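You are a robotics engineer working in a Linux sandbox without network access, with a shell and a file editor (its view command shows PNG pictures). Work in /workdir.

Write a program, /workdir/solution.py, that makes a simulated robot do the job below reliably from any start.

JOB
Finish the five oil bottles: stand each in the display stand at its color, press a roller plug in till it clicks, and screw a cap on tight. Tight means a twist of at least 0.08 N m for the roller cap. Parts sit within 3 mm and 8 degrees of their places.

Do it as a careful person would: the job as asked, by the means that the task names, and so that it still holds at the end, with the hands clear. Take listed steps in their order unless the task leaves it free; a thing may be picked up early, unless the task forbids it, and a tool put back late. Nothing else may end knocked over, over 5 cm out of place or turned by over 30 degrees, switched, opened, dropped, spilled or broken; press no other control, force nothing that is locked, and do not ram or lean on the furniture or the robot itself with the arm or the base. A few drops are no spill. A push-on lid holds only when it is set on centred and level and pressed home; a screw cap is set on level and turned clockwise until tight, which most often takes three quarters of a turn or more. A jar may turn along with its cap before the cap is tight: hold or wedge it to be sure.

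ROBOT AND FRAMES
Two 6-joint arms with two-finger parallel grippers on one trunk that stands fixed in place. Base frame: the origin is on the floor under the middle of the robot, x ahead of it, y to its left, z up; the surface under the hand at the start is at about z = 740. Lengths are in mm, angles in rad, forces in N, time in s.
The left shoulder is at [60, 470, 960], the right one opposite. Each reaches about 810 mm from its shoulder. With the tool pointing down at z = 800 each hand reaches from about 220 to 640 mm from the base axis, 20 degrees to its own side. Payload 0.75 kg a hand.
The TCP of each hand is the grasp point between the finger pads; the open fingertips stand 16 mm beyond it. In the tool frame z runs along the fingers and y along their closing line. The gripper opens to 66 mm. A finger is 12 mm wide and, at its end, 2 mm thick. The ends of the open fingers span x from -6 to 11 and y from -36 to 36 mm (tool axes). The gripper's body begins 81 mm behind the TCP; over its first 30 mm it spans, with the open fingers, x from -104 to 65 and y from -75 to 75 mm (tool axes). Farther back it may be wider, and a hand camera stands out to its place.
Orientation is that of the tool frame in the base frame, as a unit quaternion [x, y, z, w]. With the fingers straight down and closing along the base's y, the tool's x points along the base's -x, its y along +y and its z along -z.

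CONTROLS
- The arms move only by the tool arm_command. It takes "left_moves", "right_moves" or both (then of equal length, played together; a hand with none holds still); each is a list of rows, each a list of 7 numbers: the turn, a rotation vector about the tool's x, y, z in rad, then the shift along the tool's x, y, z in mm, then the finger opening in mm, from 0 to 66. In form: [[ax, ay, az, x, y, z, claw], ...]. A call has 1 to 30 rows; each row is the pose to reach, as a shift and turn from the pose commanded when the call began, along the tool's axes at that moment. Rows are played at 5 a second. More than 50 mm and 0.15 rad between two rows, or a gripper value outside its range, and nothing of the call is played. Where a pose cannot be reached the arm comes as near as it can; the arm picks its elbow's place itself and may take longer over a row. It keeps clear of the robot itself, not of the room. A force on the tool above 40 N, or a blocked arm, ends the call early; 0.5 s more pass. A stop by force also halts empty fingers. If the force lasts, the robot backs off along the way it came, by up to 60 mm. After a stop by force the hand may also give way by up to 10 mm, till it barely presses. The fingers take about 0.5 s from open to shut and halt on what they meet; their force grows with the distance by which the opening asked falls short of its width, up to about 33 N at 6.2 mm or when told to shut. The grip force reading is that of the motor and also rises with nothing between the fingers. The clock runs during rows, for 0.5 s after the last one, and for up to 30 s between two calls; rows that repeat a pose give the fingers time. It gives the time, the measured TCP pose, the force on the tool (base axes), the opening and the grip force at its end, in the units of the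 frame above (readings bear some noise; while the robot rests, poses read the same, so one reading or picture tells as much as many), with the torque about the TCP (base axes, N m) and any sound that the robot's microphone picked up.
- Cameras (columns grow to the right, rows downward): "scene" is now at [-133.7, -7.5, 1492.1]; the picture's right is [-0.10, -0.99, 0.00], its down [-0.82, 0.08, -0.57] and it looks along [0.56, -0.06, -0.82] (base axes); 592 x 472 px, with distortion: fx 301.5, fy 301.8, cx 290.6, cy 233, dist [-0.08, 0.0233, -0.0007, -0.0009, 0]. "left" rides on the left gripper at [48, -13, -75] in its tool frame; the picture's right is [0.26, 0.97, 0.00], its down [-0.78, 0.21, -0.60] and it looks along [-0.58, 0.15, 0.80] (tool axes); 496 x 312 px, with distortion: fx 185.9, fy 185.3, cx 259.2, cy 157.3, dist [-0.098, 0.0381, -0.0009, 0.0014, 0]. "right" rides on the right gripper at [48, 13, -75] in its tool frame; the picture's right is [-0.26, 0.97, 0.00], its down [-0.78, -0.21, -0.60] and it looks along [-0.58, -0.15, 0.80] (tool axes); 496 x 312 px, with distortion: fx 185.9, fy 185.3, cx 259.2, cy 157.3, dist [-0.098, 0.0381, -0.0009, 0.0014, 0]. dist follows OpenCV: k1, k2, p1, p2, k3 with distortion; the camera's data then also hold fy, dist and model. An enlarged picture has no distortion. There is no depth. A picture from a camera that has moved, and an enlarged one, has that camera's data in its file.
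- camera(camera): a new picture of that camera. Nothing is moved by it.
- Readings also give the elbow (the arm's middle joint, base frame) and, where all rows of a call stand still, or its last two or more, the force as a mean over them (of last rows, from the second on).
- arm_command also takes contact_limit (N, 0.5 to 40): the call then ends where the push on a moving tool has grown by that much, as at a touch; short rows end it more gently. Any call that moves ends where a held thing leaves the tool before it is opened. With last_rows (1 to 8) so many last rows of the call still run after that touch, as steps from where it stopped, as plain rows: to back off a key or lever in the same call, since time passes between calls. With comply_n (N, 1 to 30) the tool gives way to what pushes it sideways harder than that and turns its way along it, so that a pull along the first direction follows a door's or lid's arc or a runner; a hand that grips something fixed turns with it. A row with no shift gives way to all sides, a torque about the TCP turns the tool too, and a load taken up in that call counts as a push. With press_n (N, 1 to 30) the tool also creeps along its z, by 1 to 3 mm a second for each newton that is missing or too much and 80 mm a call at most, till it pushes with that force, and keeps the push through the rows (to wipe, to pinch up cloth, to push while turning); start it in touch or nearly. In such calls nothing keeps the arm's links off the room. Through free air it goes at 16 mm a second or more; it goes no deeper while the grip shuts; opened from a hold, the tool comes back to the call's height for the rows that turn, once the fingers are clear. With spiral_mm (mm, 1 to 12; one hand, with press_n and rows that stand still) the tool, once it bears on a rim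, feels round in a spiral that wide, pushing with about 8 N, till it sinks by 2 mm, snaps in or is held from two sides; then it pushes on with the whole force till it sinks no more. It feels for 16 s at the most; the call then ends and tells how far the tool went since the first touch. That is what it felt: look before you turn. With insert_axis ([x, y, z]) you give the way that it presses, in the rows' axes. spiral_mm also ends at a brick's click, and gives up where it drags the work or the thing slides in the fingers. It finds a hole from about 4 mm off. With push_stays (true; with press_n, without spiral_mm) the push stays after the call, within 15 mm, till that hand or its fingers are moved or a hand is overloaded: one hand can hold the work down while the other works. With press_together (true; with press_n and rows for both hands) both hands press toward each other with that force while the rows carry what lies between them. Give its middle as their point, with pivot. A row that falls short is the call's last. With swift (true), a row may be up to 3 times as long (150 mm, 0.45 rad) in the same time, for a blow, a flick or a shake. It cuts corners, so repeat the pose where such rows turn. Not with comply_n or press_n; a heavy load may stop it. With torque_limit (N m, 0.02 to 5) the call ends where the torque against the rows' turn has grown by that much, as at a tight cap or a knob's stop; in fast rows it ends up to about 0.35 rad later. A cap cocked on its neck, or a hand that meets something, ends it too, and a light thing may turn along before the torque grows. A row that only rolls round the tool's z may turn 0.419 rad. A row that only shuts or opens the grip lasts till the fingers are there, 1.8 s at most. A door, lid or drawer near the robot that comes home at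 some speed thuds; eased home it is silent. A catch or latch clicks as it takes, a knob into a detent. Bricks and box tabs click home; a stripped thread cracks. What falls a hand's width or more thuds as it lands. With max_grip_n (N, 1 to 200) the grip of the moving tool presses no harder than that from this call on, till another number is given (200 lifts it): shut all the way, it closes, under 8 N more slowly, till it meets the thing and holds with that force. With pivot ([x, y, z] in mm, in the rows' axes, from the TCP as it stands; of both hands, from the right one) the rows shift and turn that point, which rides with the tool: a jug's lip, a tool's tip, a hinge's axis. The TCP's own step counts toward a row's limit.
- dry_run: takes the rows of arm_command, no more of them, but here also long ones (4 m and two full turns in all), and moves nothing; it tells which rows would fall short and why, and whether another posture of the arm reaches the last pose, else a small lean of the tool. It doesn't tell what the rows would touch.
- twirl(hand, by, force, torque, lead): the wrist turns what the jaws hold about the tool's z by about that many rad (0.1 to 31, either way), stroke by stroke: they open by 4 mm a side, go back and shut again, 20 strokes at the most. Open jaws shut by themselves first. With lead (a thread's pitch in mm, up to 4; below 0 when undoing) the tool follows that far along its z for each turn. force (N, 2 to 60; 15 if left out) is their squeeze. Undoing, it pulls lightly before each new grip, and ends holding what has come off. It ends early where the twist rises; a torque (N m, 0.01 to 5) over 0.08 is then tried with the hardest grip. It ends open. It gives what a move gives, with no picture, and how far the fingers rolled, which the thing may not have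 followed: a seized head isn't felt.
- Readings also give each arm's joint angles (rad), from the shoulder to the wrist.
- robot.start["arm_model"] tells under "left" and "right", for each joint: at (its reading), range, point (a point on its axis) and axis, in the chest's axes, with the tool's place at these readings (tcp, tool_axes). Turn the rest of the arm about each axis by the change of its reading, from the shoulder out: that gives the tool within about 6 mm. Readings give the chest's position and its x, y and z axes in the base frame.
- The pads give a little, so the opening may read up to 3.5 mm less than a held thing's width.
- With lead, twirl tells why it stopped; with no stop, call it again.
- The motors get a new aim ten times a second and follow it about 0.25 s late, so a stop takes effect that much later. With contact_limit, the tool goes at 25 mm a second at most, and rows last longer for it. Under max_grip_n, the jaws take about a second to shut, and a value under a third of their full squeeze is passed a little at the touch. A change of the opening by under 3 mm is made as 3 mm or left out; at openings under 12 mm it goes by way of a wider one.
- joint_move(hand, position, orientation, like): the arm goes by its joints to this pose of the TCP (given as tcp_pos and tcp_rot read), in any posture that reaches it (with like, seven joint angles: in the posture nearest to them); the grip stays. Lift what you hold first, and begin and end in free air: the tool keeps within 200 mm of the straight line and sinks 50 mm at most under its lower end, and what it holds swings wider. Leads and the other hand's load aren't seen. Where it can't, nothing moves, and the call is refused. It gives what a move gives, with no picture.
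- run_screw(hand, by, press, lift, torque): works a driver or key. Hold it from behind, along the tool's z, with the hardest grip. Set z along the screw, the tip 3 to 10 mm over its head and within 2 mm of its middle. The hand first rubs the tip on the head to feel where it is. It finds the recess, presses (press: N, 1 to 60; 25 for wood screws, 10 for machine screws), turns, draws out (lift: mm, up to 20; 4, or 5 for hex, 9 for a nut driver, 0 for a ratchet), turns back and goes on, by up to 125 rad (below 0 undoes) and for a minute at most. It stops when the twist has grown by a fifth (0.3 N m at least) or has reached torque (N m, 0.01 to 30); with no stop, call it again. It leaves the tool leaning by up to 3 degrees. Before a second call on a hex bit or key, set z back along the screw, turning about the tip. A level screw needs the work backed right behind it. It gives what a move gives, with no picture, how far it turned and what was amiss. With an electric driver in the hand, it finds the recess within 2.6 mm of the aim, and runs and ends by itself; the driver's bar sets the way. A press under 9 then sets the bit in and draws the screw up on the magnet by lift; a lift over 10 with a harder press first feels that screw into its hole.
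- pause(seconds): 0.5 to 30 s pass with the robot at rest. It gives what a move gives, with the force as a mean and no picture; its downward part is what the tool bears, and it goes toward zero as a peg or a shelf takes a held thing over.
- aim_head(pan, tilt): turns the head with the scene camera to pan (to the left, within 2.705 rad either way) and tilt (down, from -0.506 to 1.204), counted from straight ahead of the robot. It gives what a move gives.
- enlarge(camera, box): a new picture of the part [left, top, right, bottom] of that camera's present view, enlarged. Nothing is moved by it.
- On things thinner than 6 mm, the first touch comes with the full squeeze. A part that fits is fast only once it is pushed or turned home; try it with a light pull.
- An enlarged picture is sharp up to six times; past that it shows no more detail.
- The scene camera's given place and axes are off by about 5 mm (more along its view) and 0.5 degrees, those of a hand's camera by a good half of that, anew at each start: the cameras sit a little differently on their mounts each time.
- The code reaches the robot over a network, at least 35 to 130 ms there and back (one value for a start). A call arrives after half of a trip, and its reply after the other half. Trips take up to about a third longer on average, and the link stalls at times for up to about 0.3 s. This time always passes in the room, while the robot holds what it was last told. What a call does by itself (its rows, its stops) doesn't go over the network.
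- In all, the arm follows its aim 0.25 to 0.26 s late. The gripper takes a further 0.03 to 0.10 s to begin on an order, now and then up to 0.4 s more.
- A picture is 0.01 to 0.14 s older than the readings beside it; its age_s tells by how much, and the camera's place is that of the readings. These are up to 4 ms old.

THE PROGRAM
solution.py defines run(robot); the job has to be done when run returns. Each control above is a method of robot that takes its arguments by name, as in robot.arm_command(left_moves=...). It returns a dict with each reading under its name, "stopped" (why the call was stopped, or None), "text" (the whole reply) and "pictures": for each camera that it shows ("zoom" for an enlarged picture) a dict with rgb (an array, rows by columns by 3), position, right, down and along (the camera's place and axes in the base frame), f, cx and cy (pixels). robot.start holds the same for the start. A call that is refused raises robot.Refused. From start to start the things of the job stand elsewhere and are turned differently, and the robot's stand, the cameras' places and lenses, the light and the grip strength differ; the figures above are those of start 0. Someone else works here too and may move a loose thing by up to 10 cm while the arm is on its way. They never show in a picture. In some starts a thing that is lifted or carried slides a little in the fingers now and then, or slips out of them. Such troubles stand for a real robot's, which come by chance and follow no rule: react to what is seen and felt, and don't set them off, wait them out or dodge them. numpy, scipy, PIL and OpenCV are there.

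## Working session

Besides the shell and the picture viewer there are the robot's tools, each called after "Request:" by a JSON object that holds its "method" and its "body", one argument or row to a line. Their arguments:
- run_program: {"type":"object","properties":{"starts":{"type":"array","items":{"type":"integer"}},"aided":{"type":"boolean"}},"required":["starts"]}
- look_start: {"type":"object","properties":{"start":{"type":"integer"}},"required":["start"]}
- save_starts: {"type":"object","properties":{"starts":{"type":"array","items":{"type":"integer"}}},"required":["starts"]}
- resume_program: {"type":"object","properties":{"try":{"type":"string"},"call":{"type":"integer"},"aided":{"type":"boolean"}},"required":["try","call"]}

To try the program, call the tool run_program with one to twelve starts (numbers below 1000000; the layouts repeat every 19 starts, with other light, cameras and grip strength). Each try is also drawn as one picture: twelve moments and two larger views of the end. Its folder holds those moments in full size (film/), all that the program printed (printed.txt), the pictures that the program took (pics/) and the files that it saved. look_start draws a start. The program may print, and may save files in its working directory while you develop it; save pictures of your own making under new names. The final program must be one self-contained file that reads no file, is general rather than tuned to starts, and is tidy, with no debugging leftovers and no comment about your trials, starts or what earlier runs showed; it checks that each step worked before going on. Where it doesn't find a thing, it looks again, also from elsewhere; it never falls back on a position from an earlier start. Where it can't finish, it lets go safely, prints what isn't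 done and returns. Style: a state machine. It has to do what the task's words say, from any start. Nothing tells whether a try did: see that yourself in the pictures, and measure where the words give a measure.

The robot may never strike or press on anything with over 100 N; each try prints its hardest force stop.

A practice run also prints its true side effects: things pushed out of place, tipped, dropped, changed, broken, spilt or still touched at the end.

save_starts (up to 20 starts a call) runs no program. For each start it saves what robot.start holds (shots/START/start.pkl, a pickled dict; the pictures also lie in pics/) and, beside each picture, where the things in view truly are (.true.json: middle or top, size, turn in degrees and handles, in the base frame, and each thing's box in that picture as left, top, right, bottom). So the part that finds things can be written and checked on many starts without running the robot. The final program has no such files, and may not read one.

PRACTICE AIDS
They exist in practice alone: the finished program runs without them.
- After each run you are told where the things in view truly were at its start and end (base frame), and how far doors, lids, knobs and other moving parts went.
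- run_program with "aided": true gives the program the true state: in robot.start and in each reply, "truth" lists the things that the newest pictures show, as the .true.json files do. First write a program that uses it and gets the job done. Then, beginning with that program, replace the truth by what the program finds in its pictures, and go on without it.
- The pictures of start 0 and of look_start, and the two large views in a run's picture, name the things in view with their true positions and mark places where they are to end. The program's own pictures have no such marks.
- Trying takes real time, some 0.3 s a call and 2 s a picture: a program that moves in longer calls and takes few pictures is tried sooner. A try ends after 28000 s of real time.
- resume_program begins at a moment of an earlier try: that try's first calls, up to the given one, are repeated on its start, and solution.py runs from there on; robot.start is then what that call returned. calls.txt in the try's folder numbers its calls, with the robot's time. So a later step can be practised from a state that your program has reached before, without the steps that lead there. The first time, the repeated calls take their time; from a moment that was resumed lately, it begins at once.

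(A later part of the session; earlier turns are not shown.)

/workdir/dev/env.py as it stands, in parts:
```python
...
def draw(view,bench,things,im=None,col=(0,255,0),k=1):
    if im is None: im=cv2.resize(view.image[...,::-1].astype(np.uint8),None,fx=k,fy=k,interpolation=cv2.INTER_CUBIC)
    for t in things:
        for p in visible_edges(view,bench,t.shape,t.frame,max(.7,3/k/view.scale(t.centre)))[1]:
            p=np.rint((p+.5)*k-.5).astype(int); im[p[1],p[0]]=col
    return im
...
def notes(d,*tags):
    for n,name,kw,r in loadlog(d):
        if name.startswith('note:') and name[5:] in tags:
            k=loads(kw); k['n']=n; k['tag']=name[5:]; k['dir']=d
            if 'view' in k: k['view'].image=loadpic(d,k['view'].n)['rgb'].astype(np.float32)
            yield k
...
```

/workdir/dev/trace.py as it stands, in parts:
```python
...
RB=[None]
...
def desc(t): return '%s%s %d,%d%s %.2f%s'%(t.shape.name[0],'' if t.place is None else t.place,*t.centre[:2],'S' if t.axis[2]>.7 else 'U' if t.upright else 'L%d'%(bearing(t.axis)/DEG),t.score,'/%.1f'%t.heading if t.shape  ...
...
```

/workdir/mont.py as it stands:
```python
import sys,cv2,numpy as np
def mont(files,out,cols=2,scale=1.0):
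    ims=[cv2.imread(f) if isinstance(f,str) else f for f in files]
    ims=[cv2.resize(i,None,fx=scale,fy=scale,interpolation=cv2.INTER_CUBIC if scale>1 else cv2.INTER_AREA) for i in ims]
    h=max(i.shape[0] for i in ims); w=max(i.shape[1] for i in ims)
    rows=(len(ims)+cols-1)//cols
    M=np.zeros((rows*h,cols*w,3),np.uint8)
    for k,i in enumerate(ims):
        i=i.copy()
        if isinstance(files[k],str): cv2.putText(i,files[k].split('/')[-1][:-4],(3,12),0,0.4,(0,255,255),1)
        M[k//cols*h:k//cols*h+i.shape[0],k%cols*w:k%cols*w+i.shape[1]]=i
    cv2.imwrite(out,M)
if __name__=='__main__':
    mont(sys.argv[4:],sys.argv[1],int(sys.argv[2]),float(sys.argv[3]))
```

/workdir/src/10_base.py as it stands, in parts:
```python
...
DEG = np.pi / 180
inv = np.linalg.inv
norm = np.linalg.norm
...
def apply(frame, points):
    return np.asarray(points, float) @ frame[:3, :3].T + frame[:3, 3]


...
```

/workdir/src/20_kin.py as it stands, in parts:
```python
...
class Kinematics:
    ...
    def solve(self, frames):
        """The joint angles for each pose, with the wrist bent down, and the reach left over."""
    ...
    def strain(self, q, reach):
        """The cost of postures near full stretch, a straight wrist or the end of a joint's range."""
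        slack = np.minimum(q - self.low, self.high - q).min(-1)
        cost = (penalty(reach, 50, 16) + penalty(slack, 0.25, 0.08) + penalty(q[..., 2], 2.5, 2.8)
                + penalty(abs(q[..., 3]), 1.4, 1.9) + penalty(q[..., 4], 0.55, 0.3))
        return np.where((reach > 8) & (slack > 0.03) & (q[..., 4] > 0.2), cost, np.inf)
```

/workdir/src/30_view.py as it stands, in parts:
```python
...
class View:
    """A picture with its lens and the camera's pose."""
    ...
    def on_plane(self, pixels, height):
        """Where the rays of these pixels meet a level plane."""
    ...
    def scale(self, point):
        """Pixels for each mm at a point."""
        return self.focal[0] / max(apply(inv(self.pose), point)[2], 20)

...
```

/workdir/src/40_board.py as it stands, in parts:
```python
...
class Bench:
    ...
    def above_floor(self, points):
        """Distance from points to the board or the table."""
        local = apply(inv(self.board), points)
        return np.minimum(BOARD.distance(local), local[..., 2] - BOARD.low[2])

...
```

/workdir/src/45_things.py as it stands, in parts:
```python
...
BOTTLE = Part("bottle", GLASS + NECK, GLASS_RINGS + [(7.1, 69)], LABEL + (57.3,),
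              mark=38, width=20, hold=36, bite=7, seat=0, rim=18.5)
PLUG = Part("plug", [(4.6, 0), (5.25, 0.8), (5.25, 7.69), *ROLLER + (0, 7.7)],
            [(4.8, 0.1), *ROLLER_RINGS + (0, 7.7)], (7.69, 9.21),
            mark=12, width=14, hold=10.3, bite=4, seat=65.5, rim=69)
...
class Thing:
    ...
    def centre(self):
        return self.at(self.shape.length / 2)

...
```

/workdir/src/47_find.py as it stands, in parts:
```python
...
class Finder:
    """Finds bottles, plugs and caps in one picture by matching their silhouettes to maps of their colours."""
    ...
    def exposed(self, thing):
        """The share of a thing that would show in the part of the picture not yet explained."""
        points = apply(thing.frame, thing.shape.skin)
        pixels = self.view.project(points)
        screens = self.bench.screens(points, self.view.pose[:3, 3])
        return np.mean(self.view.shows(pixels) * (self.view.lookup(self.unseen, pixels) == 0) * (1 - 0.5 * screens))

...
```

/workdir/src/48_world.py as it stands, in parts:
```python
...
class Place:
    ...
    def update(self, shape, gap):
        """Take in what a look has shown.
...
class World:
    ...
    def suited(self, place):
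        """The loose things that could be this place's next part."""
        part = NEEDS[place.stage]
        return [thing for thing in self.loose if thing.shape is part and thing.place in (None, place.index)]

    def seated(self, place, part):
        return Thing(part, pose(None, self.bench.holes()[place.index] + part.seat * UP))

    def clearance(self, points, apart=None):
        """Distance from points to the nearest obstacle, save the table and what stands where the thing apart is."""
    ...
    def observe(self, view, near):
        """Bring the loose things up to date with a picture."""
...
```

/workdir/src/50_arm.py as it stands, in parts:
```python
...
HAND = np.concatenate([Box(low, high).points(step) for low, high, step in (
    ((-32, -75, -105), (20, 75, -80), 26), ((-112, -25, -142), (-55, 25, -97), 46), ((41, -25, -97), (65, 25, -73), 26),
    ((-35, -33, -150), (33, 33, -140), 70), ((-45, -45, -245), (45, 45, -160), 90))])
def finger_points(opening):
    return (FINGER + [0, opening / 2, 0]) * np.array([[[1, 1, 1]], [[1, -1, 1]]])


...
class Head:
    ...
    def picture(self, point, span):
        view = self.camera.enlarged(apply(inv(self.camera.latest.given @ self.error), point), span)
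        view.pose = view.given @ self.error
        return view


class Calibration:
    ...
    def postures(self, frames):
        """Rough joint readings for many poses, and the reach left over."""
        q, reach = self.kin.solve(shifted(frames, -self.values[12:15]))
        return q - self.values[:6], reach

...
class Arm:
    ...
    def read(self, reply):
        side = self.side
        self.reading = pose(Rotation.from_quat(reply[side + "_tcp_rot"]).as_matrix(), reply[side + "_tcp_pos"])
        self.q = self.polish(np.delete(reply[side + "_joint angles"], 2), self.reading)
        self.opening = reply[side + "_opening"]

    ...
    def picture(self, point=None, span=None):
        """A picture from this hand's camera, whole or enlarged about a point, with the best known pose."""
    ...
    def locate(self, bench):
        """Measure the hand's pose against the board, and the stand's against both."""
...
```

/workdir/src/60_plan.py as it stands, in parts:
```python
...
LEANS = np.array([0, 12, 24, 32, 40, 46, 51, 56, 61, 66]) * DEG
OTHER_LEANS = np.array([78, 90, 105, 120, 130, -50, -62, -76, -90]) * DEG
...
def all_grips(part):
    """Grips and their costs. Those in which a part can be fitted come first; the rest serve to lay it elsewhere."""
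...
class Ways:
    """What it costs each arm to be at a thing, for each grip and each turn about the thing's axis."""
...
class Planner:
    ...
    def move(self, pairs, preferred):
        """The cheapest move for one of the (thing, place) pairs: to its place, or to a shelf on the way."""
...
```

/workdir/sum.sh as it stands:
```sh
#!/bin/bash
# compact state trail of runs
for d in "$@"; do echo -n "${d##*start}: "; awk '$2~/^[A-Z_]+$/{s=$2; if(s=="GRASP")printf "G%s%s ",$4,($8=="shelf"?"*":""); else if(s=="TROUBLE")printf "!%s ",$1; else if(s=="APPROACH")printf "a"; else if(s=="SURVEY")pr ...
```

```bash
cd /workdir && ./sum.sh runs/039_start200; grep -n "b2" runs/039_start200/out.txt | cut -c1-250 | head; cat > dev/t_replay.py <<'EOF'
# t_replay.py tracedir picdir side whole zoom : observe on pictures of an untraced run
exec(open('/workdir/dev/env.py').read())
def pic(d,n):
    f=glob.glob(d+'/pics/%03d_*.png'%n)[0]; p=json.load(open(f[:-4]+'.json')); p['rgb']=cv2.imread(f)[:,:,::-1].copy(); return p
class Fake:
    def __init__(s,d): s.d=d; s.q=[]; s.n=0; s.truth=[]
    def camera(s,camera): return {'pictures':{camera:pic(s.d,s.q.pop(0))}}
    def enlarge(s,camera,box): return {'pictures':{'zoom':pic(s.d,s.q.pop(0))}}
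def setup(tr,d,name,nth):
    RB[0]=Fake(d); return [k for k in notes(tr,'state') if k['name']==name][nth]['job']
def handview(j,arm,whole,zoom):
    v=View(pic(RB[0].d,whole)); arm.q=arm.kin.solve(v.given@inv(arm.cal.nominal_mount))[0]; arm.opening=66; arm.load=None; arm.cal.play=np.zeros(6)
    RB[0].q=[whole,zoom]; ok=arm.locate(j.bench); v=arm.picture(np.array([400,0,750.]),100)
    return ok,v,v.on_plane(v.size/2,755)
EOF
cat > /tmp/t1.py <<'EOF'
exec(open('/workdir/dev/t_replay.py').read())
j=setup('runs/039_start200','runs/038_start200','approach',0)
w=j.world; print([desc(t) for t in w.loose])
for p in w.places:
    if p.index!=2: p.update(BOTTLE,0)
w.loose=[t for t in w.loose if t.shape is not BOTTLE or t.place==2]
def cost():
    pairs=[(t,w.places[2]) for t in w.suited(w.places[2])]
    if pairs:
        m=j.planner.move(pairs,j.arms[0]); print('cost',m.cost,m.take.arm.side,m.shelf and desc(m.shelf),m.thing.centre,m.thing.axis)
cost(); ims=[]
for a,b in ((184,185),(201,202),(218,219)):
    ok,v,near=handview(j,j.arms[0],a,b); w.observe(v,near); print(ok,near,[desc(t) for t in w.loose if t.centre[0]<330]); cost(); ims.append(draw(v,j.bench,w.loose))
    for n in range(b+5,b+13):
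        try: v=View(pic(RB[0].d,n))
        except IndexError: continue
        v.pose=v.given@j.head.error; w.observe(v,v.on_plane(v.size/2,755))
    print('head',[desc(t) for t in w.loose if t.centre[0]<330]); cost()
cv2.imwrite('pics/show.png',np.hstack(ims[:2]))
EOF
python3 /tmp/t1.py
```

```text
200: SV aGb3 aGb1 aGb4 aGb0 aGb2* aGb2 aGp aGp aaGp aaGp* aGp aGp* aGp aGc sst aGc sst aGc sst aGc sst aGc* aGc sst R  682 END [5, 5, 5, 5, 5] t1716 cpu 188
9:  42    obs =b1 327,252S 0.84; +b4 367,120S 0.83; =b0 303,214S 0.75; +b2 258,19L-179 0.69; +p 328,-30L-176 0.66;
10:  43    obs =b2 258,19L-179 0.72; +c 416,-303L5 0.81/0.5; +c 398,-194L77 0.78/0.0; +c 403,-247L82 0.75/0.0; +p 353,-279S 0.75; +p 353,-234S 0.71; +p 324,-75L56 0.70; +p 302,-189L68 0.70; =p 328,-30L-177 0.63;
77: 146 APPROACH t326 b2 258,19L-179 0.72 -> shelf b 459,251L59 0.00 left cost 9.0 lean 120 skew -0 open 29
78: 150    obs =b2 260,19L-179 0.78; =p 330,-30L-177 0.64; =p 326,-76L55 0.64;
79: 150 GRASP t337 b2 260,19L-179 0.78 -> shelf b 459,251L59 0.00 left cost 11.7 lean 120 skew 0 open 29
86: 163 APPROACH t375 b2 459,251L59 0.78 -> 2 left cost 0.1 lean 46 skew -0 open 34
87: 166    obs =b2 459,252L60 0.79;
88: 166 GRASP t381 b2 459,252L60 0.79 -> 2 left cost 0.1 lean 46 skew -0 open 34
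['c 553,-254L178 0.92/1.2', 'c 574,-178L91 0.84/0.0', 'c 416,-303L5 0.81/1.3', 'c 403,-247L82 0.76/0.0', 'c 398,-194L76 0.76/0.0', 'p 353,-279S 0.72', 'p 353,-234S 0.71', 'b4 367,120S 0.83', 'p 302,-189L69 0.67', 'b2 258,19L-179 0.72', 'p 324,-75L56 0.70', 'p 328,-30L-177 0.63', 'b1 327,252S 0.84', 'b0 303,214S 0.75', 'b3 317,353L86 0.79']
cost 1.1465462522882388 left b 459,251L59 0.00 [258.5  19.1 750.0] [-1.0 -0.0  0.0]
True [246.6  19.0 755.0] ['b2 260,20L-179 0.79', 'p 326,-74L55 0.68', 'p 302,-189L69 0.67']
cost 1.1465566480186025 left b 459,251L59 0.00 [260.6  20.5 750.1] [-1.0 -0.0  0.0]
head ['p 302,-189L68 0.69', 'b2 258,19L-179 0.73', 'p 325,-75L56 0.70', 'p 328,-30L-176 0.65']
cost 1.1465404628818119 left b 459,251L59 0.00 [258.5  19.1 750.0] [-1.0 -0.0  0.0]
True [246.2  18.3 755.0] ['b2 260,19L-179 0.79', 'p 327,-74L57 0.64', 'p 302,-189L68 0.69']
cost 1.1465666744048493 left b 459,251L59 0.00 [260.6  20.0 750.1] [-1.0 -0.0  0.0]
head ['p 302,-189L68 0.69', 'b2 258,19L-179 0.72', 'p 325,-75L56 0.69', 'p 328,-30L-176 0.65']
cost 1.1465405173349885 left b 459,251L59 0.00 [258.5  19.1 750.0] [-1.0 -0.0  0.0]
True [247.8  19.7 755.0] ['b2 260,20L-179 0.78', 'p 326,-75L55 0.64', 'p 302,-189L68 0.69']
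cost 1.1465636048014256 left b 459,251L59 0.00 [260.5  20.0 750.1] [-1.0 -0.0  0.0]
head ['p 302,-189L68 0.71', 'b2 258,19L-179 0.72', 'p 325,-75L56 0.71', 'p 328,-30L-176 0.64']
cost 1.1465396940762749 left b 459,251L59 0.00 [258.5  19.1 750.0] [-1.0 -0.0  0.0]
```

```bash
cd /workdir && cat > /tmp/t2.py <<'EOF'
exec(open('/workdir/dev/t_replay.py').read())
for nth in (0,4):
    j=setup('runs/039_start200','runs/038_start200','approach',nth)
    w=j.world; print([desc(t) for t in w.loose if t.centre[0]<340],[a.snags for a in j.arms])
    t=w.suited(w.places[2])[0]; grips,risks=all_grips(BOTTLE)
    W=Ways(w,j.arms,t,grips); print(np.r_[LEANS,OTHER_LEANS]/DEG); print(W.cost.min(2))
    print(t.frame, j.bench.board[:3,3])
    print('fit',Ways(w,j.arms,w.seated(w.places[2],BOTTLE),grips).cost.min(2)[:,:10])
    for g in range(8,19):
        F=W.frames[g,np.argmin(W.frames[g,:,2,2])]
        for a in j.arms:
            q,r=a.cal.postures(F); print(g,a.side,q,r.round(),a.kin.strain(q,r).round(2),end=' | ')
        print('hand',w.clearance(apply(F,HAND),t).min().round(1),'fing',w.clearance(apply(F,finger_points(29)),t).min().round(1),w.bench.above_floor(apply(F,finger_points(29))).min().round(1))
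EOF
python3 /tmp/t2.py
```

```text
['p 302,-189L69 0.67', 'b2 258,19L-179 0.72', 'p 324,-75L56 0.70', 'p 328,-30L-177 0.63', 'b1 327,252S 0.84', 'b0 303,214S 0.75', 'b3 317,353L86 0.79'] [[], []]
[  0.0  12.0  24.0  32.0  40.0  46.0  51.0  56.0  61.0  66.0  78.0  90.0 105.0 120.0 130.0 -50.0 -62.0 -76.0 -90.0]
[[  inf   inf 886.6 813.7 776.5 848.8 672.5 591.3 329.2 162.6  10.4   0.0   0.0   0.0   0.4 277.5 105.1  29.9   0.8]
 [  inf   inf 886.6 813.7 776.5 848.8 672.5 591.3 329.2 162.6  10.4   0.0   0.0   0.1   0.7 277.5 105.1  29.9   0.8]]
[[ -0.0   0.0  -1.0 293.0]
 [ -0.0  -1.0  -0.0  19.2]
 [ -1.0  -0.0   0.0 749.7]
 [  0.0   0.0   0.0   1.0]] [439.7  -8.7 749.0]
fit [[inf inf 0.3 0.0 0.1 0.1 0.1 0.1 0.1 0.2]
 [inf inf 0.0 0.0 0.1 0.1 0.1 0.1 0.1 0.2]]
8 left [ 1.4  0.7  1.6 -0.7  0.8 -1.2] 146.0 0.0 | 8 right [ 1.4  0.8  1.4 -0.6  0.9 -1.4] 113.0 0.0 | hand -46.1 fing 5.2 1.3
9 left [ 1.4  0.7  1.6 -0.6  0.8 -1.4] 143.0 0.0 | 9 right [ 1.4  0.8  1.4 -0.5  0.9 -1.5] 110.0 0.0 | hand -33.1 fing 9.9 1.5
10 left [ 1.3  0.7  1.5 -0.3  0.8 -1.7] 132.0 0.0 | 10 right [ 1.3  0.8  1.4 -0.2  0.9 -1.8] 101.0 0.0 | hand -3.7 fing 23.1 2.2
11 left [ 1.2  0.7  1.5  0.0  0.9 -1.9] 117.0 0.0 | 11 right [ 1.2  0.8  1.3  0.0  1.0 -2.0] 86.0 0.0 | hand 22.0 fing 38.6 3.0
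12 left [ 1.1  0.8  1.3  0.3  1.1 -2.2] 95.0 0.0 | 12 right [ 1.1  0.9  1.1  0.3  1.2 -2.2] 66.0 0.0 | hand 42.5 fing 40.8 1.9
13 left [ 1.0  0.9  1.2  0.4  1.3 -2.3] 70.0 0.0 | 13 right [ 1.0  1.0  0.9  0.5  1.4 -2.3] 42.0 0.11 | hand 26.8 fing 27.9 1.3
14 left [ 1.0  1.0  1.0  0.6  1.5 -2.3] 52.0 0.09 | 14 right [ 1.0  1.2  0.8  0.6  1.6 -2.3] 25.0 1.93 | hand 10.0 fing 20.4 1.2
15 left [ 1.5  0.8  1.6 -0.9  0.9  2.1] 148.0 0.0 | 15 right [ 1.5  0.8  1.5 -0.8  0.9  2.0] 116.0 0.0 | hand -42.7 fing 2.2 1.2
16 left [ 1.4  0.7  1.6 -0.7  0.8  1.9] 144.0 0.0 | 16 right [ 1.4  0.8  1.4 -0.6  0.9  1.7] 112.0 0.0 | hand -26.5 fing 12.3 1.4
17 left [ 1.3  0.7  1.6 -0.3  0.8  1.5] 133.0 0.0 | 17 right [ 1.3  0.8  1.4 -0.2  0.9  1.4] 101.0 0.0 | hand -11.9 fing 27.5 2.0
18 left [1.2 0.8 1.5 0.0 0.9 1.2] 115.0 0.0 | 18 right [1.2 0.8 1.3 0.0 1.0 1.1] 85.0 0.0 | hand 7.8 fing 43.4 3.0
['p 302,-189L69 0.67', 'p 326,-47L75 0.58', 'p 258,2L83 0.54', 'b2 258,19L-179 0.72', 'p 324,-75L56 0.70', 'p 328,-30L-177 0.63'] [[], []]
[  0.0  12.0  24.0  32.0  40.0  46.0  51.0  56.0  61.0  66.0  78.0  90.0 105.0 120.0 130.0 -50.0 -62.0 -76.0 -90.0]
[[  inf   inf 886.6 813.7 776.5 848.8 688.5 619.3 358.9 191.1  31.8  20.9  10.0   7.8  12.9 302.7 123.6  46.8  23.9]
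 [  inf   inf 886.6 813.7 776.5 848.8 688.5 619.3 358.9 191.1  31.8  20.9  16.6  21.2  13.9 302.7 123.6  45.9  23.9]]
[[ -0.0   0.0  -1.0 293.0]
 [ -0.0  -1.0  -0.0  19.2]
 [ -1.0  -0.0   0.0 749.7]
 [  0.0   0.0   0.0   1.0]] [439.7  -8.7 749.0]
fit [[inf inf 0.5 0.0 0.1 0.1 0.1 0.1 0.1 0.2]
 [inf inf 0.1 0.0 0.1 0.1 0.1 0.1 0.1 0.2]]
8 left [ 1.4  0.7  1.6 -0.7  0.8 -1.2] 146.0 0.0 | 8 right [ 1.4  0.8  1.4 -0.6  0.9 -1.4] 113.0 0.0 | hand -46.1 fing -5.6 1.3
9 left [ 1.4  0.7  1.6 -0.6  0.8 -1.4] 143.0 0.0 | 9 right [ 1.4  0.8  1.4 -0.5  0.9 -1.5] 110.0 0.0 | hand -33.1 fing -5.4 1.5
10 left [ 1.3  0.7  1.5 -0.3  0.8 -1.7] 132.0 0.0 | 10 right [ 1.3  0.8  1.4 -0.2  0.9 -1.8] 101.0 0.0 | hand -3.7 fing -4.4 2.2
11 left [ 1.2  0.7  1.5  0.0  0.9 -1.9] 117.0 0.0 | 11 right [ 1.2  0.8  1.3  0.0  1.0 -2.0] 86.0 0.0 | hand 22.0 fing -5.1 3.0
12 left [ 1.1  0.8  1.3  0.3  1.1 -2.2] 95.0 0.0 | 12 right [ 1.1  0.9  1.1  0.3  1.2 -2.2] 66.0 0.0 | hand 42.5 fing -5.7 1.9
13 left [ 1.0  0.9  1.2  0.4  1.3 -2.3] 70.0 0.0 | 13 right [ 1.0  1.0  0.9  0.5  1.4 -2.3] 42.0 0.11 | hand 26.8 fing -4.6 1.3
14 left [ 1.0  1.1  1.0  0.6  1.5 -2.3] 52.0 0.1 | 14 right [ 1.0  1.2  0.8  0.6  1.6 -2.3] 25.0 1.93 | hand 10.0 fing -6.7 1.2
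15 left [ 1.5  0.8  1.6 -0.9  0.9  2.1] 148.0 0.0 | 15 right [ 1.5  0.8  1.5 -0.8  0.9  2.0] 116.0 0.0 | hand -42.7 fing -5.0 1.2
16 left [ 1.4  0.7  1.6 -0.7  0.8  1.9] 145.0 0.0 | 16 right [ 1.4  0.8  1.4 -0.6  0.9  1.7] 112.0 0.0 | hand -26.5 fing -5.5 1.4
17 left [ 1.3  0.7  1.6 -0.3  0.8  1.5] 133.0 0.0 | 17 right [ 1.3  0.8  1.4 -0.2  0.9  1.4] 101.0 0.0 | hand -11.9 fing -4.6 2.0
18 left [1.2 0.8 1.5 0.0 0.9 1.2] 115.0 0.0 | 18 right [1.2 0.8 1.3 0.0 1.0 1.1] 85.0 0.0 | hand 7.8 fing -5.1 3.0
```

```bash
cd /workdir && cat > dev/t_files.py <<'EOF'
import cv2,numpy as np,sys,glob
d='runs/'+sys.argv[1].replace('_','_start')+'/pics/'; ims=[]
for n in sys.argv[2:]:
    im=cv2.resize(cv2.imread(glob.glob(d+'%03d_*.png'%int(n))[0]),(380,240),interpolation=cv2.INTER_AREA)
    cv2.putText(im,n,(3,16),0,.55,(0,0,0),3); cv2.putText(im,n,(3,16),0,.55,(0,255,255),1); ims.append(im)
c=min(4,len(ims))
while len(ims)%c: ims.append(ims[0]*0)
cv2.imwrite('pics/show.png',np.vstack([np.hstack(ims[i:i+c]) for i in range(0,len(ims),c)]))
EOF
python3 dev/t_files.py 038_200 414 416 429 430 445 447 460 461 476 478 490 491 521 523 537 538 567 569 582 583; grep -v -E "^[0-9]+ [0-9.]+ s (arm_command|camera|enlarge|joint_move)$" runs/038_start200/calls.txt | head
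```

```text
(no output)
```

View /workdir/pics/show.png

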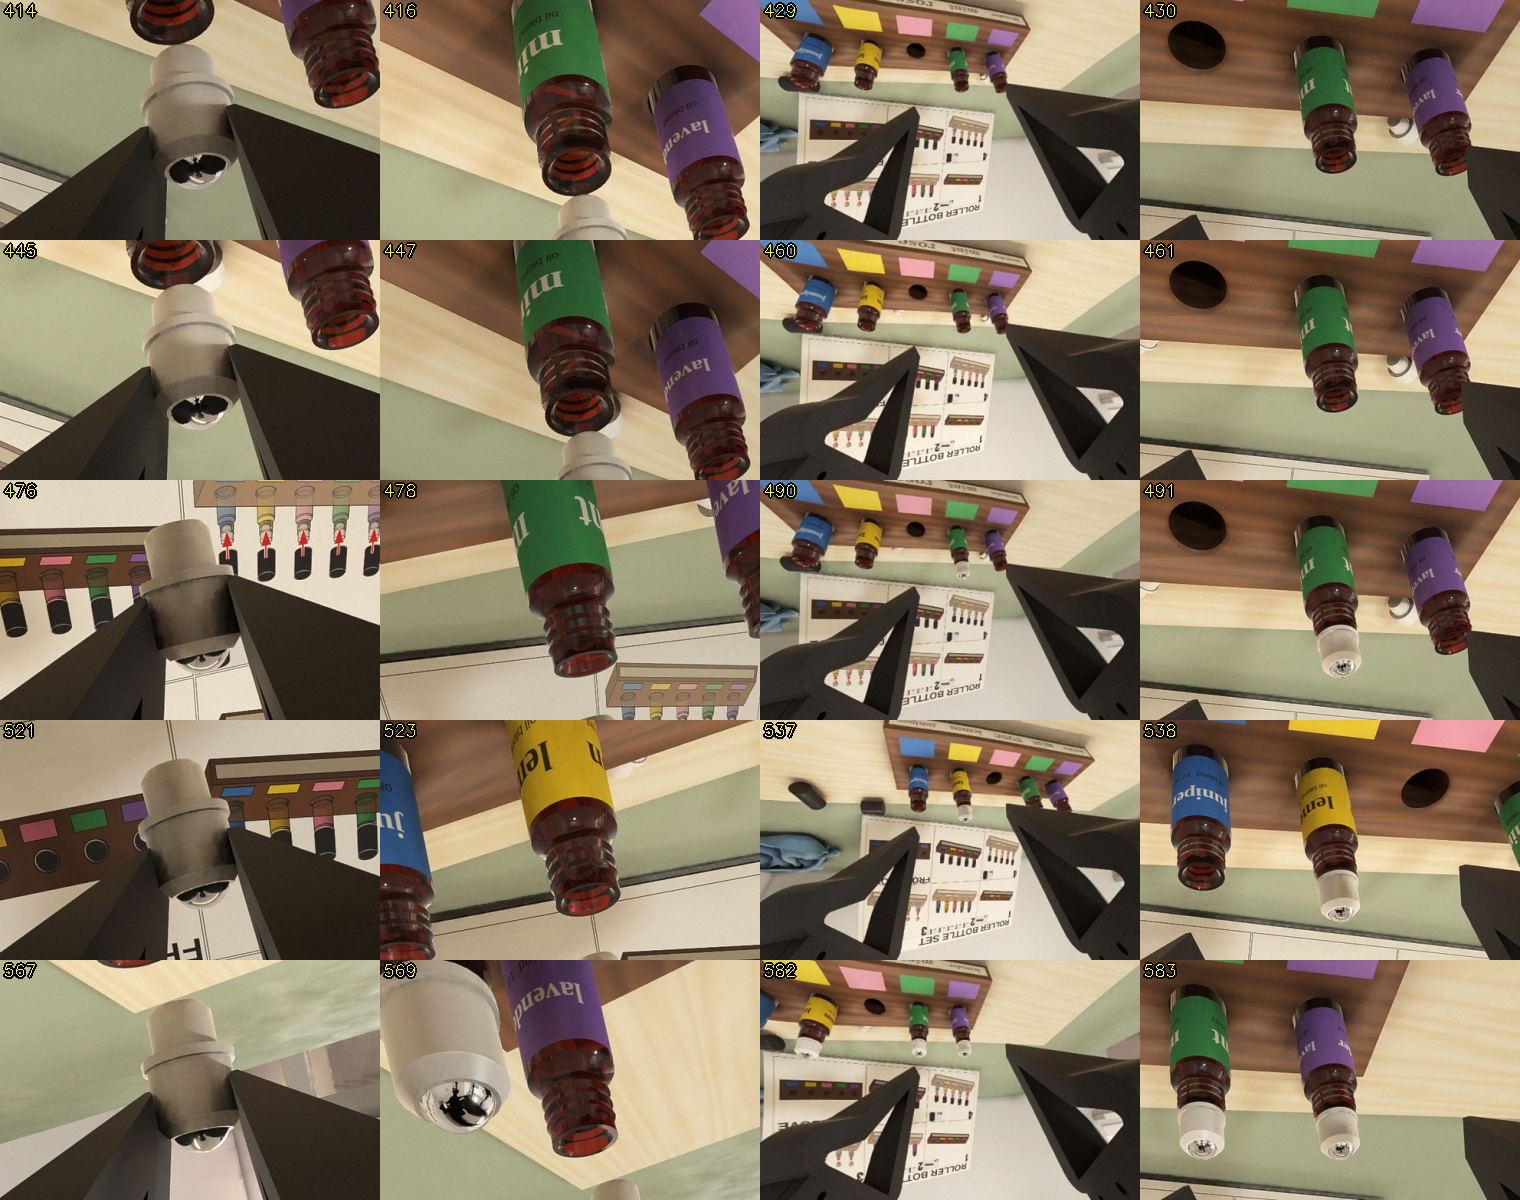

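```bash
cd /workdir && grep -A9 "INSERT" runs/039_start200/out.txt | sed 's/  */ /g' | grep -E "fit|line|press" | sed -n '21,46p' | cut -c1-150; sed -n '411,428p' runs/038_start200/calls.txt | tr '\n' ';'; cat > solution.py <<'EOF'
def run(robot):
    s=robot.start
    print({k:s[k] for k in s if k.startswith('right_')})
    r=robot.camera(camera='right')
    r=robot.enlarge(camera='right',box=[180,110,340,210])
    for t in r['truth']:
        if 'plug' in t['name'] or 'mint' in t['name']: print(t['name'],t['centre'],t['tilt'])
EOF
```

```text
 180 line [-0.9 1.0 -1.6]
 182 line [-0.9 0.6 0.5]
 183 line [0.2 0.0 2.4]
 205 fit check_load share 0.88/85 [-0.4 -0.2] [-0.7 0.1 0.5] err [-1.6 -0.4 0.8] tilt 0/0
 207 fit seat share 0.66/120 [ 0.0 -0.4] [-1.0 0.4 0.8] err [-0.5 0.1 1.3] tilt 0/0
 208 line [ 0.0 -0.1 0.9]
 209 line [0.8 0.1 2.4]
 214 press True sank [ 0.1 1.5 -4.2] steps 4
 232 fit check_load share 0.83/102 [-0.2 0.3] [-1.0 0.1 0.6] err [-1.3 -0.6 0.5] tilt 1/0
 234 fit seat share 0.59/105 [ 0.2 -0.4] [-0.5 -0.6 0.5] err [-1.0 0.3 1.0] tilt 0/0
 235 line [ 0.5 -0.6 -0.3]
 236 line [0.5 1.2 2.5]
 242 press True sank [ 1.0 0.7 -7.6] steps 5
 265 fit check_load share 0.92/91 [0.1 0.5] [-0.9 0.1 0.1] err [-1.5 0.8 -0.6] tilt 0/0
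 267 fit seat share 0.72/111 [-0.1 -0.5] [-1.2 1.0 0.1] err [-0.9 1.1 0.6] tilt 0/1
 268 line [ 0.7 -1.0 -0.8]
 270 line [1.0 1.4 3.1]
 276 press True sank [-0.2 -1.2 -7.9] steps 5
 318 fit check_load share 0.83/92 [0.2 0.1] [-1.1 -0.1 0.4] err [-1.2 -0.3 0.1] tilt 1/0
 320 fit seat share 0.65/102 [ 0.1 -0.3] [-1.7 0.6 0.2] err [-0.7 0.5 0.7] tilt 0/0
 321 line [-0.2 1.1 -0.5]
 322 line [ 0.7 -0.2 3.6]
 329 press True sank [-0.0 0.0 -7.7] steps 6
 361 fit check_load share 0.85/90 [ 0.3 -0.5] [-0.5 -0.0 0.2] err [-1.4 1.0 0.2] tilt 1/0
 363 fit seat share 0.75/118 [-0.1 -0.4] [-0.7 0.9 -0.2] err [-0.4 1.2 0.3] tilt 0/0
 364 line [-0.3 0.1 -1.1]
411 1035.6 s enlarge;412 1040.2 s arm_command;413 1040.3 s camera;414 1040.4 s enlarge;415 1047.3 s arm_command;416 1047.3 s camera;417 1047.5 s enlarge;418 1050.2 s arm_command;419 1051.3 s arm_command;420 1052.9 s arm_command;421 1054.3 s arm_command;422 1057.3 s arm_command;423 1057.3 s enlarge;424 1063.0 s arm_command;425 1063.1 s enlarge;426 1063.3 s camera;427 1063.4 s enlarge;428 1064.9 s arm_command;
```

Request:
{"method": "resume_program", "body": {
  "try": "038_start200",
  "call": 424,
  "aided": true
}}

```text
start 200: the program ran to its end; ended at 1063 s after 2 calls; force stops 0; side effects: roller plug2 is still touched; roller plug2 does not stay where it was left; picture: runs/040_start200/film.png
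truly, at the start (base frame, mm): lavender blend bottle middle [367.0, 121.0, 787.0], turned 0.0 degrees; mint blend bottle middle [317.0, 354.0, 750.0], turned 176.0 degrees; rose blend bottle middle [258.0, 19.0, 750.0], turned 91.0 degrees; lemon blend bottle middle [327.0, 253.0, 783.0], turned -9.0 degrees; juniper blend bottle middle [303.0, 215.0, 783.0], turned 100.0 degrees; roller plug middle [328.0, -30.0, 756.0], turned -87.0 degrees; roller cap middle [397.0, -195.0, 759.0], turned -14.0 degrees; roller plug middle [324.0, -76.0, 756.0], turned 146.0 degrees; roller cap middle [402.0, -248.0, 759.0], turned -9.0 degrees; roller plug middle [301.0, -190.0, 756.0], turned 158.0 degrees; roller cap middle [415.0, -304.0, 759.0], turned 95.0 degrees; roller plug middle [352.0, -235.0, 765.0], turned 0.0 degrees; roller cap middle [574.0, -179.0, 759.0], turned -179.0 degrees; roller plug middle [352.0, -280.0, 765.0], turned 0.0 degrees; roller cap middle [552.0, -255.0, 759.0], turned -92.0 degrees; bottling board middle [437.0, -10.0, 752.0], turned -90.0 degrees
truly, at the end (base frame, mm): lavender blend bottle middle [489.0, 85.0, 791.0], turned -79.0 degrees; mint blend bottle middle [489.0, 38.0, 791.0], turned 98.0 degrees; rose blend bottle middle [258.0, 19.0, 750.0], turned 91.0 degrees; lemon blend bottle middle [488.0, -56.0, 791.0], turned -114.0 degrees; juniper blend bottle middle [488.0, -103.0, 791.0], turned 1.0 degrees; roller plug middle [328.0, -30.0, 756.0], turned -87.0 degrees; roller cap middle [397.0, -195.0, 759.0], turned -14.0 degrees; roller plug middle [324.0, -76.0, 756.0], turned 147.0 degrees; roller cap middle [402.0, -248.0, 759.0], turned -9.0 degrees; roller plug middle [488.0, 37.0, 851.0], turned 99.0 degrees;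 roller cap middle [415.0, -304.0, 759.0], turned 95.0 degrees; roller plug middle [532.0, -36.0, 756.0], turned 50.0 degrees; roller cap middle [574.0, -179.0, 759.0], turned -179.0 degrees; roller plug middle [547.0, 102.0, 756.0], turned 143.0 degrees; roller cap middle [552.0, -255.0, 759.0], turned -92.0 degrees; display stand middle [481.0, -9.0, 763.0], turned -90.0 degrees
{'right_tcp_pos': [475.5, 32.6, 861.5], 'right_tcp_rot': [-0.092, 0.881, 0.042, 0.461], 'right_wrist_force': [1.8, 3.3, 4.4], 'right_mean force': [1.73, 3.93, 3.7], 'right_ft_torque': [-0.13, 0.05, -0.23], 'right_opening': 13.0, 'right_grip_force': 33.1, 'right_joint angles': [1.075, 0.862, 0.0, 1.171, -1.159, 0.761, 1.618], 'right_elbow': [186.9, -235.1, 1109.9]}
mint blend bottle [489.0, 38.0, 791.0] 0
roller plug [328.0, -30.0, 756.0] 93
roller plug [324.0, -76.0, 756.0] 93
roller plug [488.0, 37.0, 851.0] 0
roller plug [532.0, -36.0, 756.0] 93
roller plug [547.0, 102.0, 756.0] 93
```

```bash
cd /workdir; sed -n '362,408p' runs/038_start200/calls.txt | sed 's/ s arm_command/ A/; s/ s / /' | tr '\n' ';'
```

```text
362 957.4 A;363 957.5 enlarge;364 964.1 A;365 964.2 enlarge;366 964.3 camera;367 964.5 enlarge;368 966.0 A;369 967.5 A;370 968.9 A;371 970.3 A;372 971.6 A;373 973.0 A;374 974.4 A;375 975.8 A;376 977.1 A;377 978.3 A;378 980.7 A;379 984.5 A;380 984.5 camera;381 984.6 enlarge;382 990.8 A;383 990.8 camera;384 990.9 enlarge;385 998.8 A;386 998.8 camera;387 999.0 enlarge;388 1001.5 A;389 1003.2 A;390 1004.6 A;391 1007.6 A;392 1007.6 enlarge;393 1014.3 A;394 1015.1 A;395 1015.1 enlarge;396 1015.3 camera;397 1015.5 enlarge;398 1016.9 A;399 1018.5 A;400 1019.9 A;401 1021.2 A;402 1022.6 A;403 1024.0 A;404 1025.3 A;405 1026.7 A;406 1028.1 A;407 1029.3 A;408 1031.7 A;
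```

Request:
{"method": "resume_program", "body": {
  "try": "038_start200",
  "call": 376,
  "aided": true
}}

```text
start 200: the program ran to its end; ended at 977 s after 2 calls; force stops 0; side effects: roller plug4 is still touched; picture: runs/041_start200/film.png
truly, at the start (base frame, mm): lavender blend bottle middle [367.0, 121.0, 787.0], turned 0.0 degrees; mint blend bottle middle [317.0, 354.0, 750.0], turned 176.0 degrees; rose blend bottle middle [258.0, 19.0, 750.0], turned 91.0 degrees; lemon blend bottle middle [327.0, 253.0, 783.0], turned -9.0 degrees; juniper blend bottle middle [303.0, 215.0, 783.0], turned 100.0 degrees; roller plug middle [328.0, -30.0, 756.0], turned -87.0 degrees; roller cap middle [397.0, -195.0, 759.0], turned -14.0 degrees; roller plug middle [324.0, -76.0, 756.0], turned 146.0 degrees; roller cap middle [402.0, -248.0, 759.0], turned -9.0 degrees; roller plug middle [301.0, -190.0, 756.0], turned 158.0 degrees; roller cap middle [415.0, -304.0, 759.0], turned 95.0 degrees; roller plug middle [352.0, -235.0, 765.0], turned 0.0 degrees; roller cap middle [574.0, -179.0, 759.0], turned -179.0 degrees; roller plug middle [352.0, -280.0, 765.0], turned 0.0 degrees; roller cap middle [552.0, -255.0, 759.0], turned -92.0 degrees; bottling board middle [437.0, -10.0, 752.0], turned -90.0 degrees
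truly, at the end (base frame, mm): lavender blend bottle middle [490.0, 85.0, 791.0], turned -80.0 degrees; mint blend bottle middle [488.0, 36.0, 792.0], turned 94.0 degrees; rose blend bottle middle [258.0, 19.0, 750.0], turned 91.0 degrees; lemon blend bottle middle [489.0, -56.0, 791.0], turned -114.0 degrees; juniper blend bottle middle [489.0, -103.0, 791.0], turned 1.0 degrees; roller plug middle [328.0, -30.0, 756.0], turned -87.0 degrees; roller cap middle [397.0, -195.0, 759.0], turned -14.0 degrees; roller plug middle [324.0, -76.0, 756.0], turned 147.0 degrees; roller cap middle [402.0, -248.0, 759.0], turned -9.0 degrees; roller plug middle [301.0, -190.0, 756.0], turned 158.0 degrees; roller cap middle [415.0, -304.0, 759.0], turned 95.0 degrees; roller plug middle [352.0, -235.0, 765.0], turned 0.0 degrees; roller cap middle [574.0, -179.0, 759.0], turned -179.0 degrees; roller plug middle [488.0, 36.0, 834.0], turned 105.0 degrees; roller cap middle [552.0, -255.0, 759.0], turned -92.0 degrees; display stand middle [481.0, -9.0, 763.0], turned -90.0 degrees
{'right_tcp_pos': [486.8, 34.1, 855.5], 'right_tcp_rot': [-0.413, 0.865, 0.127, 0.254], 'right_wrist_force': [-3.8, -4.8, 23.0], 'right_mean force': [-4.47, -4.65, 22.5], 'right_ft_torque': [0.17, -0.16, 0.02], 'right_opening': 12.8, 'right_grip_force': 33.1, 'right_joint angles': [0.86, 0.853, 0.0, 1.019, 0.04, 0.695, -0.054], 'right_elbow': [232.9, -269.1, 1111.9]}
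mint blend bottle [488.0, 36.0, 792.0] 6
roller plug [328.0, -30.0, 756.0] 93
roller plug [324.0, -76.0, 756.0] 93
roller plug [301.0, -190.0, 756.0] 93
roller plug [352.0, -235.0, 765.0] 0
roller plug [488.0, 36.0, 834.0] 28
```

```bash
cd /workdir && ls runs/041_start200/pics | grep png; f=$(ls runs/041_start200/pics/*zoom.png | tail -1); cp $f pics/show.png; grep -h -B6 -A3 "press False.*steps [5-9]" runs/03[3-6]_start*/out.txt | sed 's/  */ /g' | grep -E "press|examine" | cut -c1-150 | tail -60
```

```text
427_right.png
428_zoom.png
 382 press True sank [-1.1 -0.5 -7.8] steps 6
 386 examine 4 stage 3 gap 0.1 bottle [ 0.4 -0.3 791.0] t0 plug [ 0.4 -0.3 830.0] t0 stand [483.0 -12.0 763.0] t0
 400 press False sank [ 0.3 0.3 -1.7] steps 9
 404 examine 0 stage 1 gap 0.0 bottle [ -0.4 -0.1 791.0] t0 stand [483.0 -12.0 763.0] t0
 348 press False sank [-0.6 0.7 -0.1] steps 4
 362 press False sank [ 1.1 -0.5 -2.8] steps 7
 367 examine 1 stage 2 gap 0.1 bottle [ -0.4 -0.3 791.0] t0 plug [ -1.4 -3.3 835.0] t14 stand [ 484.0 -112.0 763.0] t0
 448 press False sank [ 0.1 0.2 -3.5] steps 7
 453 examine 0 stage 2 gap 3.9 bottle [ -0.1 -0.5 791.0] t0 plug [ -0.1 0.5 833.0] t2 stand [ 483.0 -112.0 763.0] t0
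 217 press False sank [-0.2 1.7 -7.6] steps 7
 221 examine 4 stage 2 gap -0.5 bottle [ -0.6 0.4 791.0] t0 plug [ -2.6 1.4 836.0] t11 stand [ 529.0 -163.0 763.0] t0
 460 press False sank [-0.3 0.2 -2.3] steps 4
 475 press False sank [-0.1 -0.7 -2.7] steps 7
 479 examine 0 stage 2 gap 0.8 bottle [ -0.1 0.4 791.0] t0 plug [ -0.1 0.4 833.0] t4 stand [ 528.0 -163.0 763.0] t0
 451 press False sank [-1.6 -0.6 -5.3] steps 7
 455 examine 0 stage 2 gap 3.3 bottle [ 0.4 0.7 791.0] t0 plug [ -0.6 0.7 833.0] t2 stand [481.0 -58.0 763.0] t0
 258 press False sank [-0.4 0.2 -0.2] steps 4
 274 press False sank [ 0.9 -2.4 -5.4] steps 7
 279 examine 2 stage 2 gap -0.3 bottle [ -0.6 0.7 791.0] t0 plug [ -0.6 -0.3 833.0] t9 stand [432.0 -60.0 763.0] t0
 382 press False sank [ 0.5 -2.8 -4.0] steps 7
 387 examine 0 stage 2 gap 0.0 bottle [ -0.2 -0.9 791.0] t0 plug [ -0.2 -2.9 835.0] t11 stand [432.0 -59.0 763.0] t0
 363 press False sank [ 1.2 -2.1 -5.9] steps 7
 368 examine 1 stage 2 gap 0.2 bottle [ -0.3 0.1 791.0] t0 plug [ 0.7 -1.9 835.0] t11 stand [ 430.0 -159.0 763.0] t0
 382 press False sank [-0.6 -0.4 -3.2] steps 9
 386 examine 1 stage 3 gap 3.9 bottle [ -0.3 -0.7 791.0] t0 plug [ -0.3 0.3 833.0] t1 stand [ 430.0 -159.0 763.0] t0
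 243 press False sank [ 0.1 -0.9 -0.7] steps 7
 247 examine 4 stage 2 gap 0.0 bottle [ -0.5 -1.0 791.0] t0 plug [ -0.5 2.0 836.0] t13 stand [433.0 -61.0 763.0] t0
 261 press False sank [ 0.9 -0.0 -3.1] steps 9
 265 examine 4 stage 2 gap 4.5 bottle [ 0.5 -0.4 791.0] t0 plug [ 0.5 0.6 833.0] t4 stand [432.0 -61.0 763.0] t0
 335 press False sank [ 0.5 -0.9 -4.1] steps 7
 340 examine 1 stage 2 gap -0.3 bottle [ 0.1 -0.2 791.0] t0 plug [ 0.1 -2.2 835.0] t12 stand [530.0 -59.0 763.0] t0
 396 press False sank [-0.7 0.1 -5.9] steps 7
 400 examine 0 stage 2 gap 1.0 bottle [ -0.3 0.7 791.0] t0 plug [ -1.3 0.7 833.0] t7 stand [530.0 -59.0 763.0] t0
 289 press False sank [-0.3 0.7 0.0] steps 4
 303 press False sank [ 0.1 1.1 -2.7] steps 7
 308 examine 1 stage 2 gap 3.5 bottle [ 0.3 -0.2 791.0] t0 plug [ 0.3 1.8 835.0] t14 stand [577.0 -60.0 763.0] t0
 237 press False sank [ 1.7 -1.0 -0.5] steps 4
 252 press False sank [-0.3 -0.1 -5.0] steps 7
 256 examine 3 stage 2 gap -0.1 bottle [ -0.5 -0.3 791.0] t0 plug [ 1.5 -0.3 834.0] t7 stand [430.0 -59.0 763.0] t0
 271 press False sank [ 1.1 -0.2 -3.1] steps 8
 276 examine 3 stage 2 gap 2.1 bottle [ -0.4 0.4 791.0] t0 plug [ -0.4 0.4 831.0] t3 stand [430.0 -59.0 763.0] t0
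 373 press False sank [ 0.3 -0.7 -5.6] steps 7
 377 examine 4 stage 2 gap 2.6 bottle [ -0.5 -0.2 791.0] t0 plug [ -1.5 -0.2 834.0] t6 stand [483.0 -13.0 763.0] t0
 389 press False sank [ 0.6 -0.6 -8.3] steps 7
 393 examine 4 stage 2 gap 1.2 bottle [ -0.1 0.6 791.0] t0 plug [ -1.1 -0.4 833.0] t7 stand [484.0 -13.0 763.0] t0
```

View /workdir/pics/show.png

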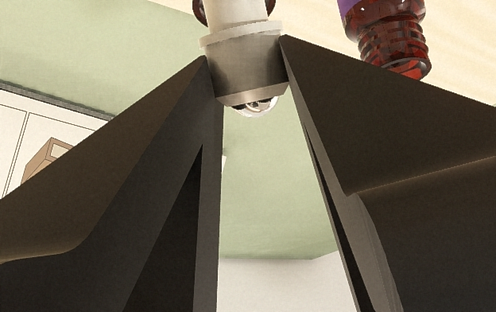

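```bash
cd /workdir; grep -n "p 258,2\|p 326,-47" runs/039_start200/out.txt | cut -c1-330; cat > /tmp/t3.py <<'EOF'
exec(open('/workdir/dev/env.py').read())
ims=[]
for k in notes('runs/039_start200','observe'):
    w,v=k['world'],k['view']
    if k['n']>260: break
    ph=[t for t in w.loose if t.shape is PLUG and norm(t.centre[:2]-[258,2])<8]
    if ph:
        f=Finder(v,w.bench,k['near']); print(k['n'],'exposed',f.exposed(ph[0]),v.scale(ph[0].centre))
    elif k['n']>48 and len(ims)<1:
        w.observe(v,k['near'])
        if [t for t in w.loose if t.shape is PLUG and norm(t.centre[:2]-[258,2])<8]: ims.append(draw(v,w.bench,w.loose,k=2)); print(k['n'])
cv2.imwrite('pics/show.png',np.hstack(ims))
EOF
python3 /tmp/t3.py
```

```text
61: 119    obs =b0 305,215S 0.87; +p 356,-400L-83 0.71; +p 326,-47L75 0.58; +p 258,2L83 0.54;
152: 280 APPROACH t602 p 326,-47L75 0.58 -> 4 left cost 1.1 lean 56 skew -0 open 29
153: 285    obs =p 329,-28L-177 0.74; =p 326,-74L56 0.71; -p 326,-47L75 0.58; -p 258,2L83 0.54;
119
150 exposed 1.0 1.6703764191569297
166 exposed 0.0 1.3316258196724668
193 exposed 0.0 6.390055238445894
221 exposed 0.0 16.71
250 exposed 0.0 1.53477126560918
251 exposed 0.0 1.0057194074344757
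255 exposed 0.0 1.6895818586535636
```

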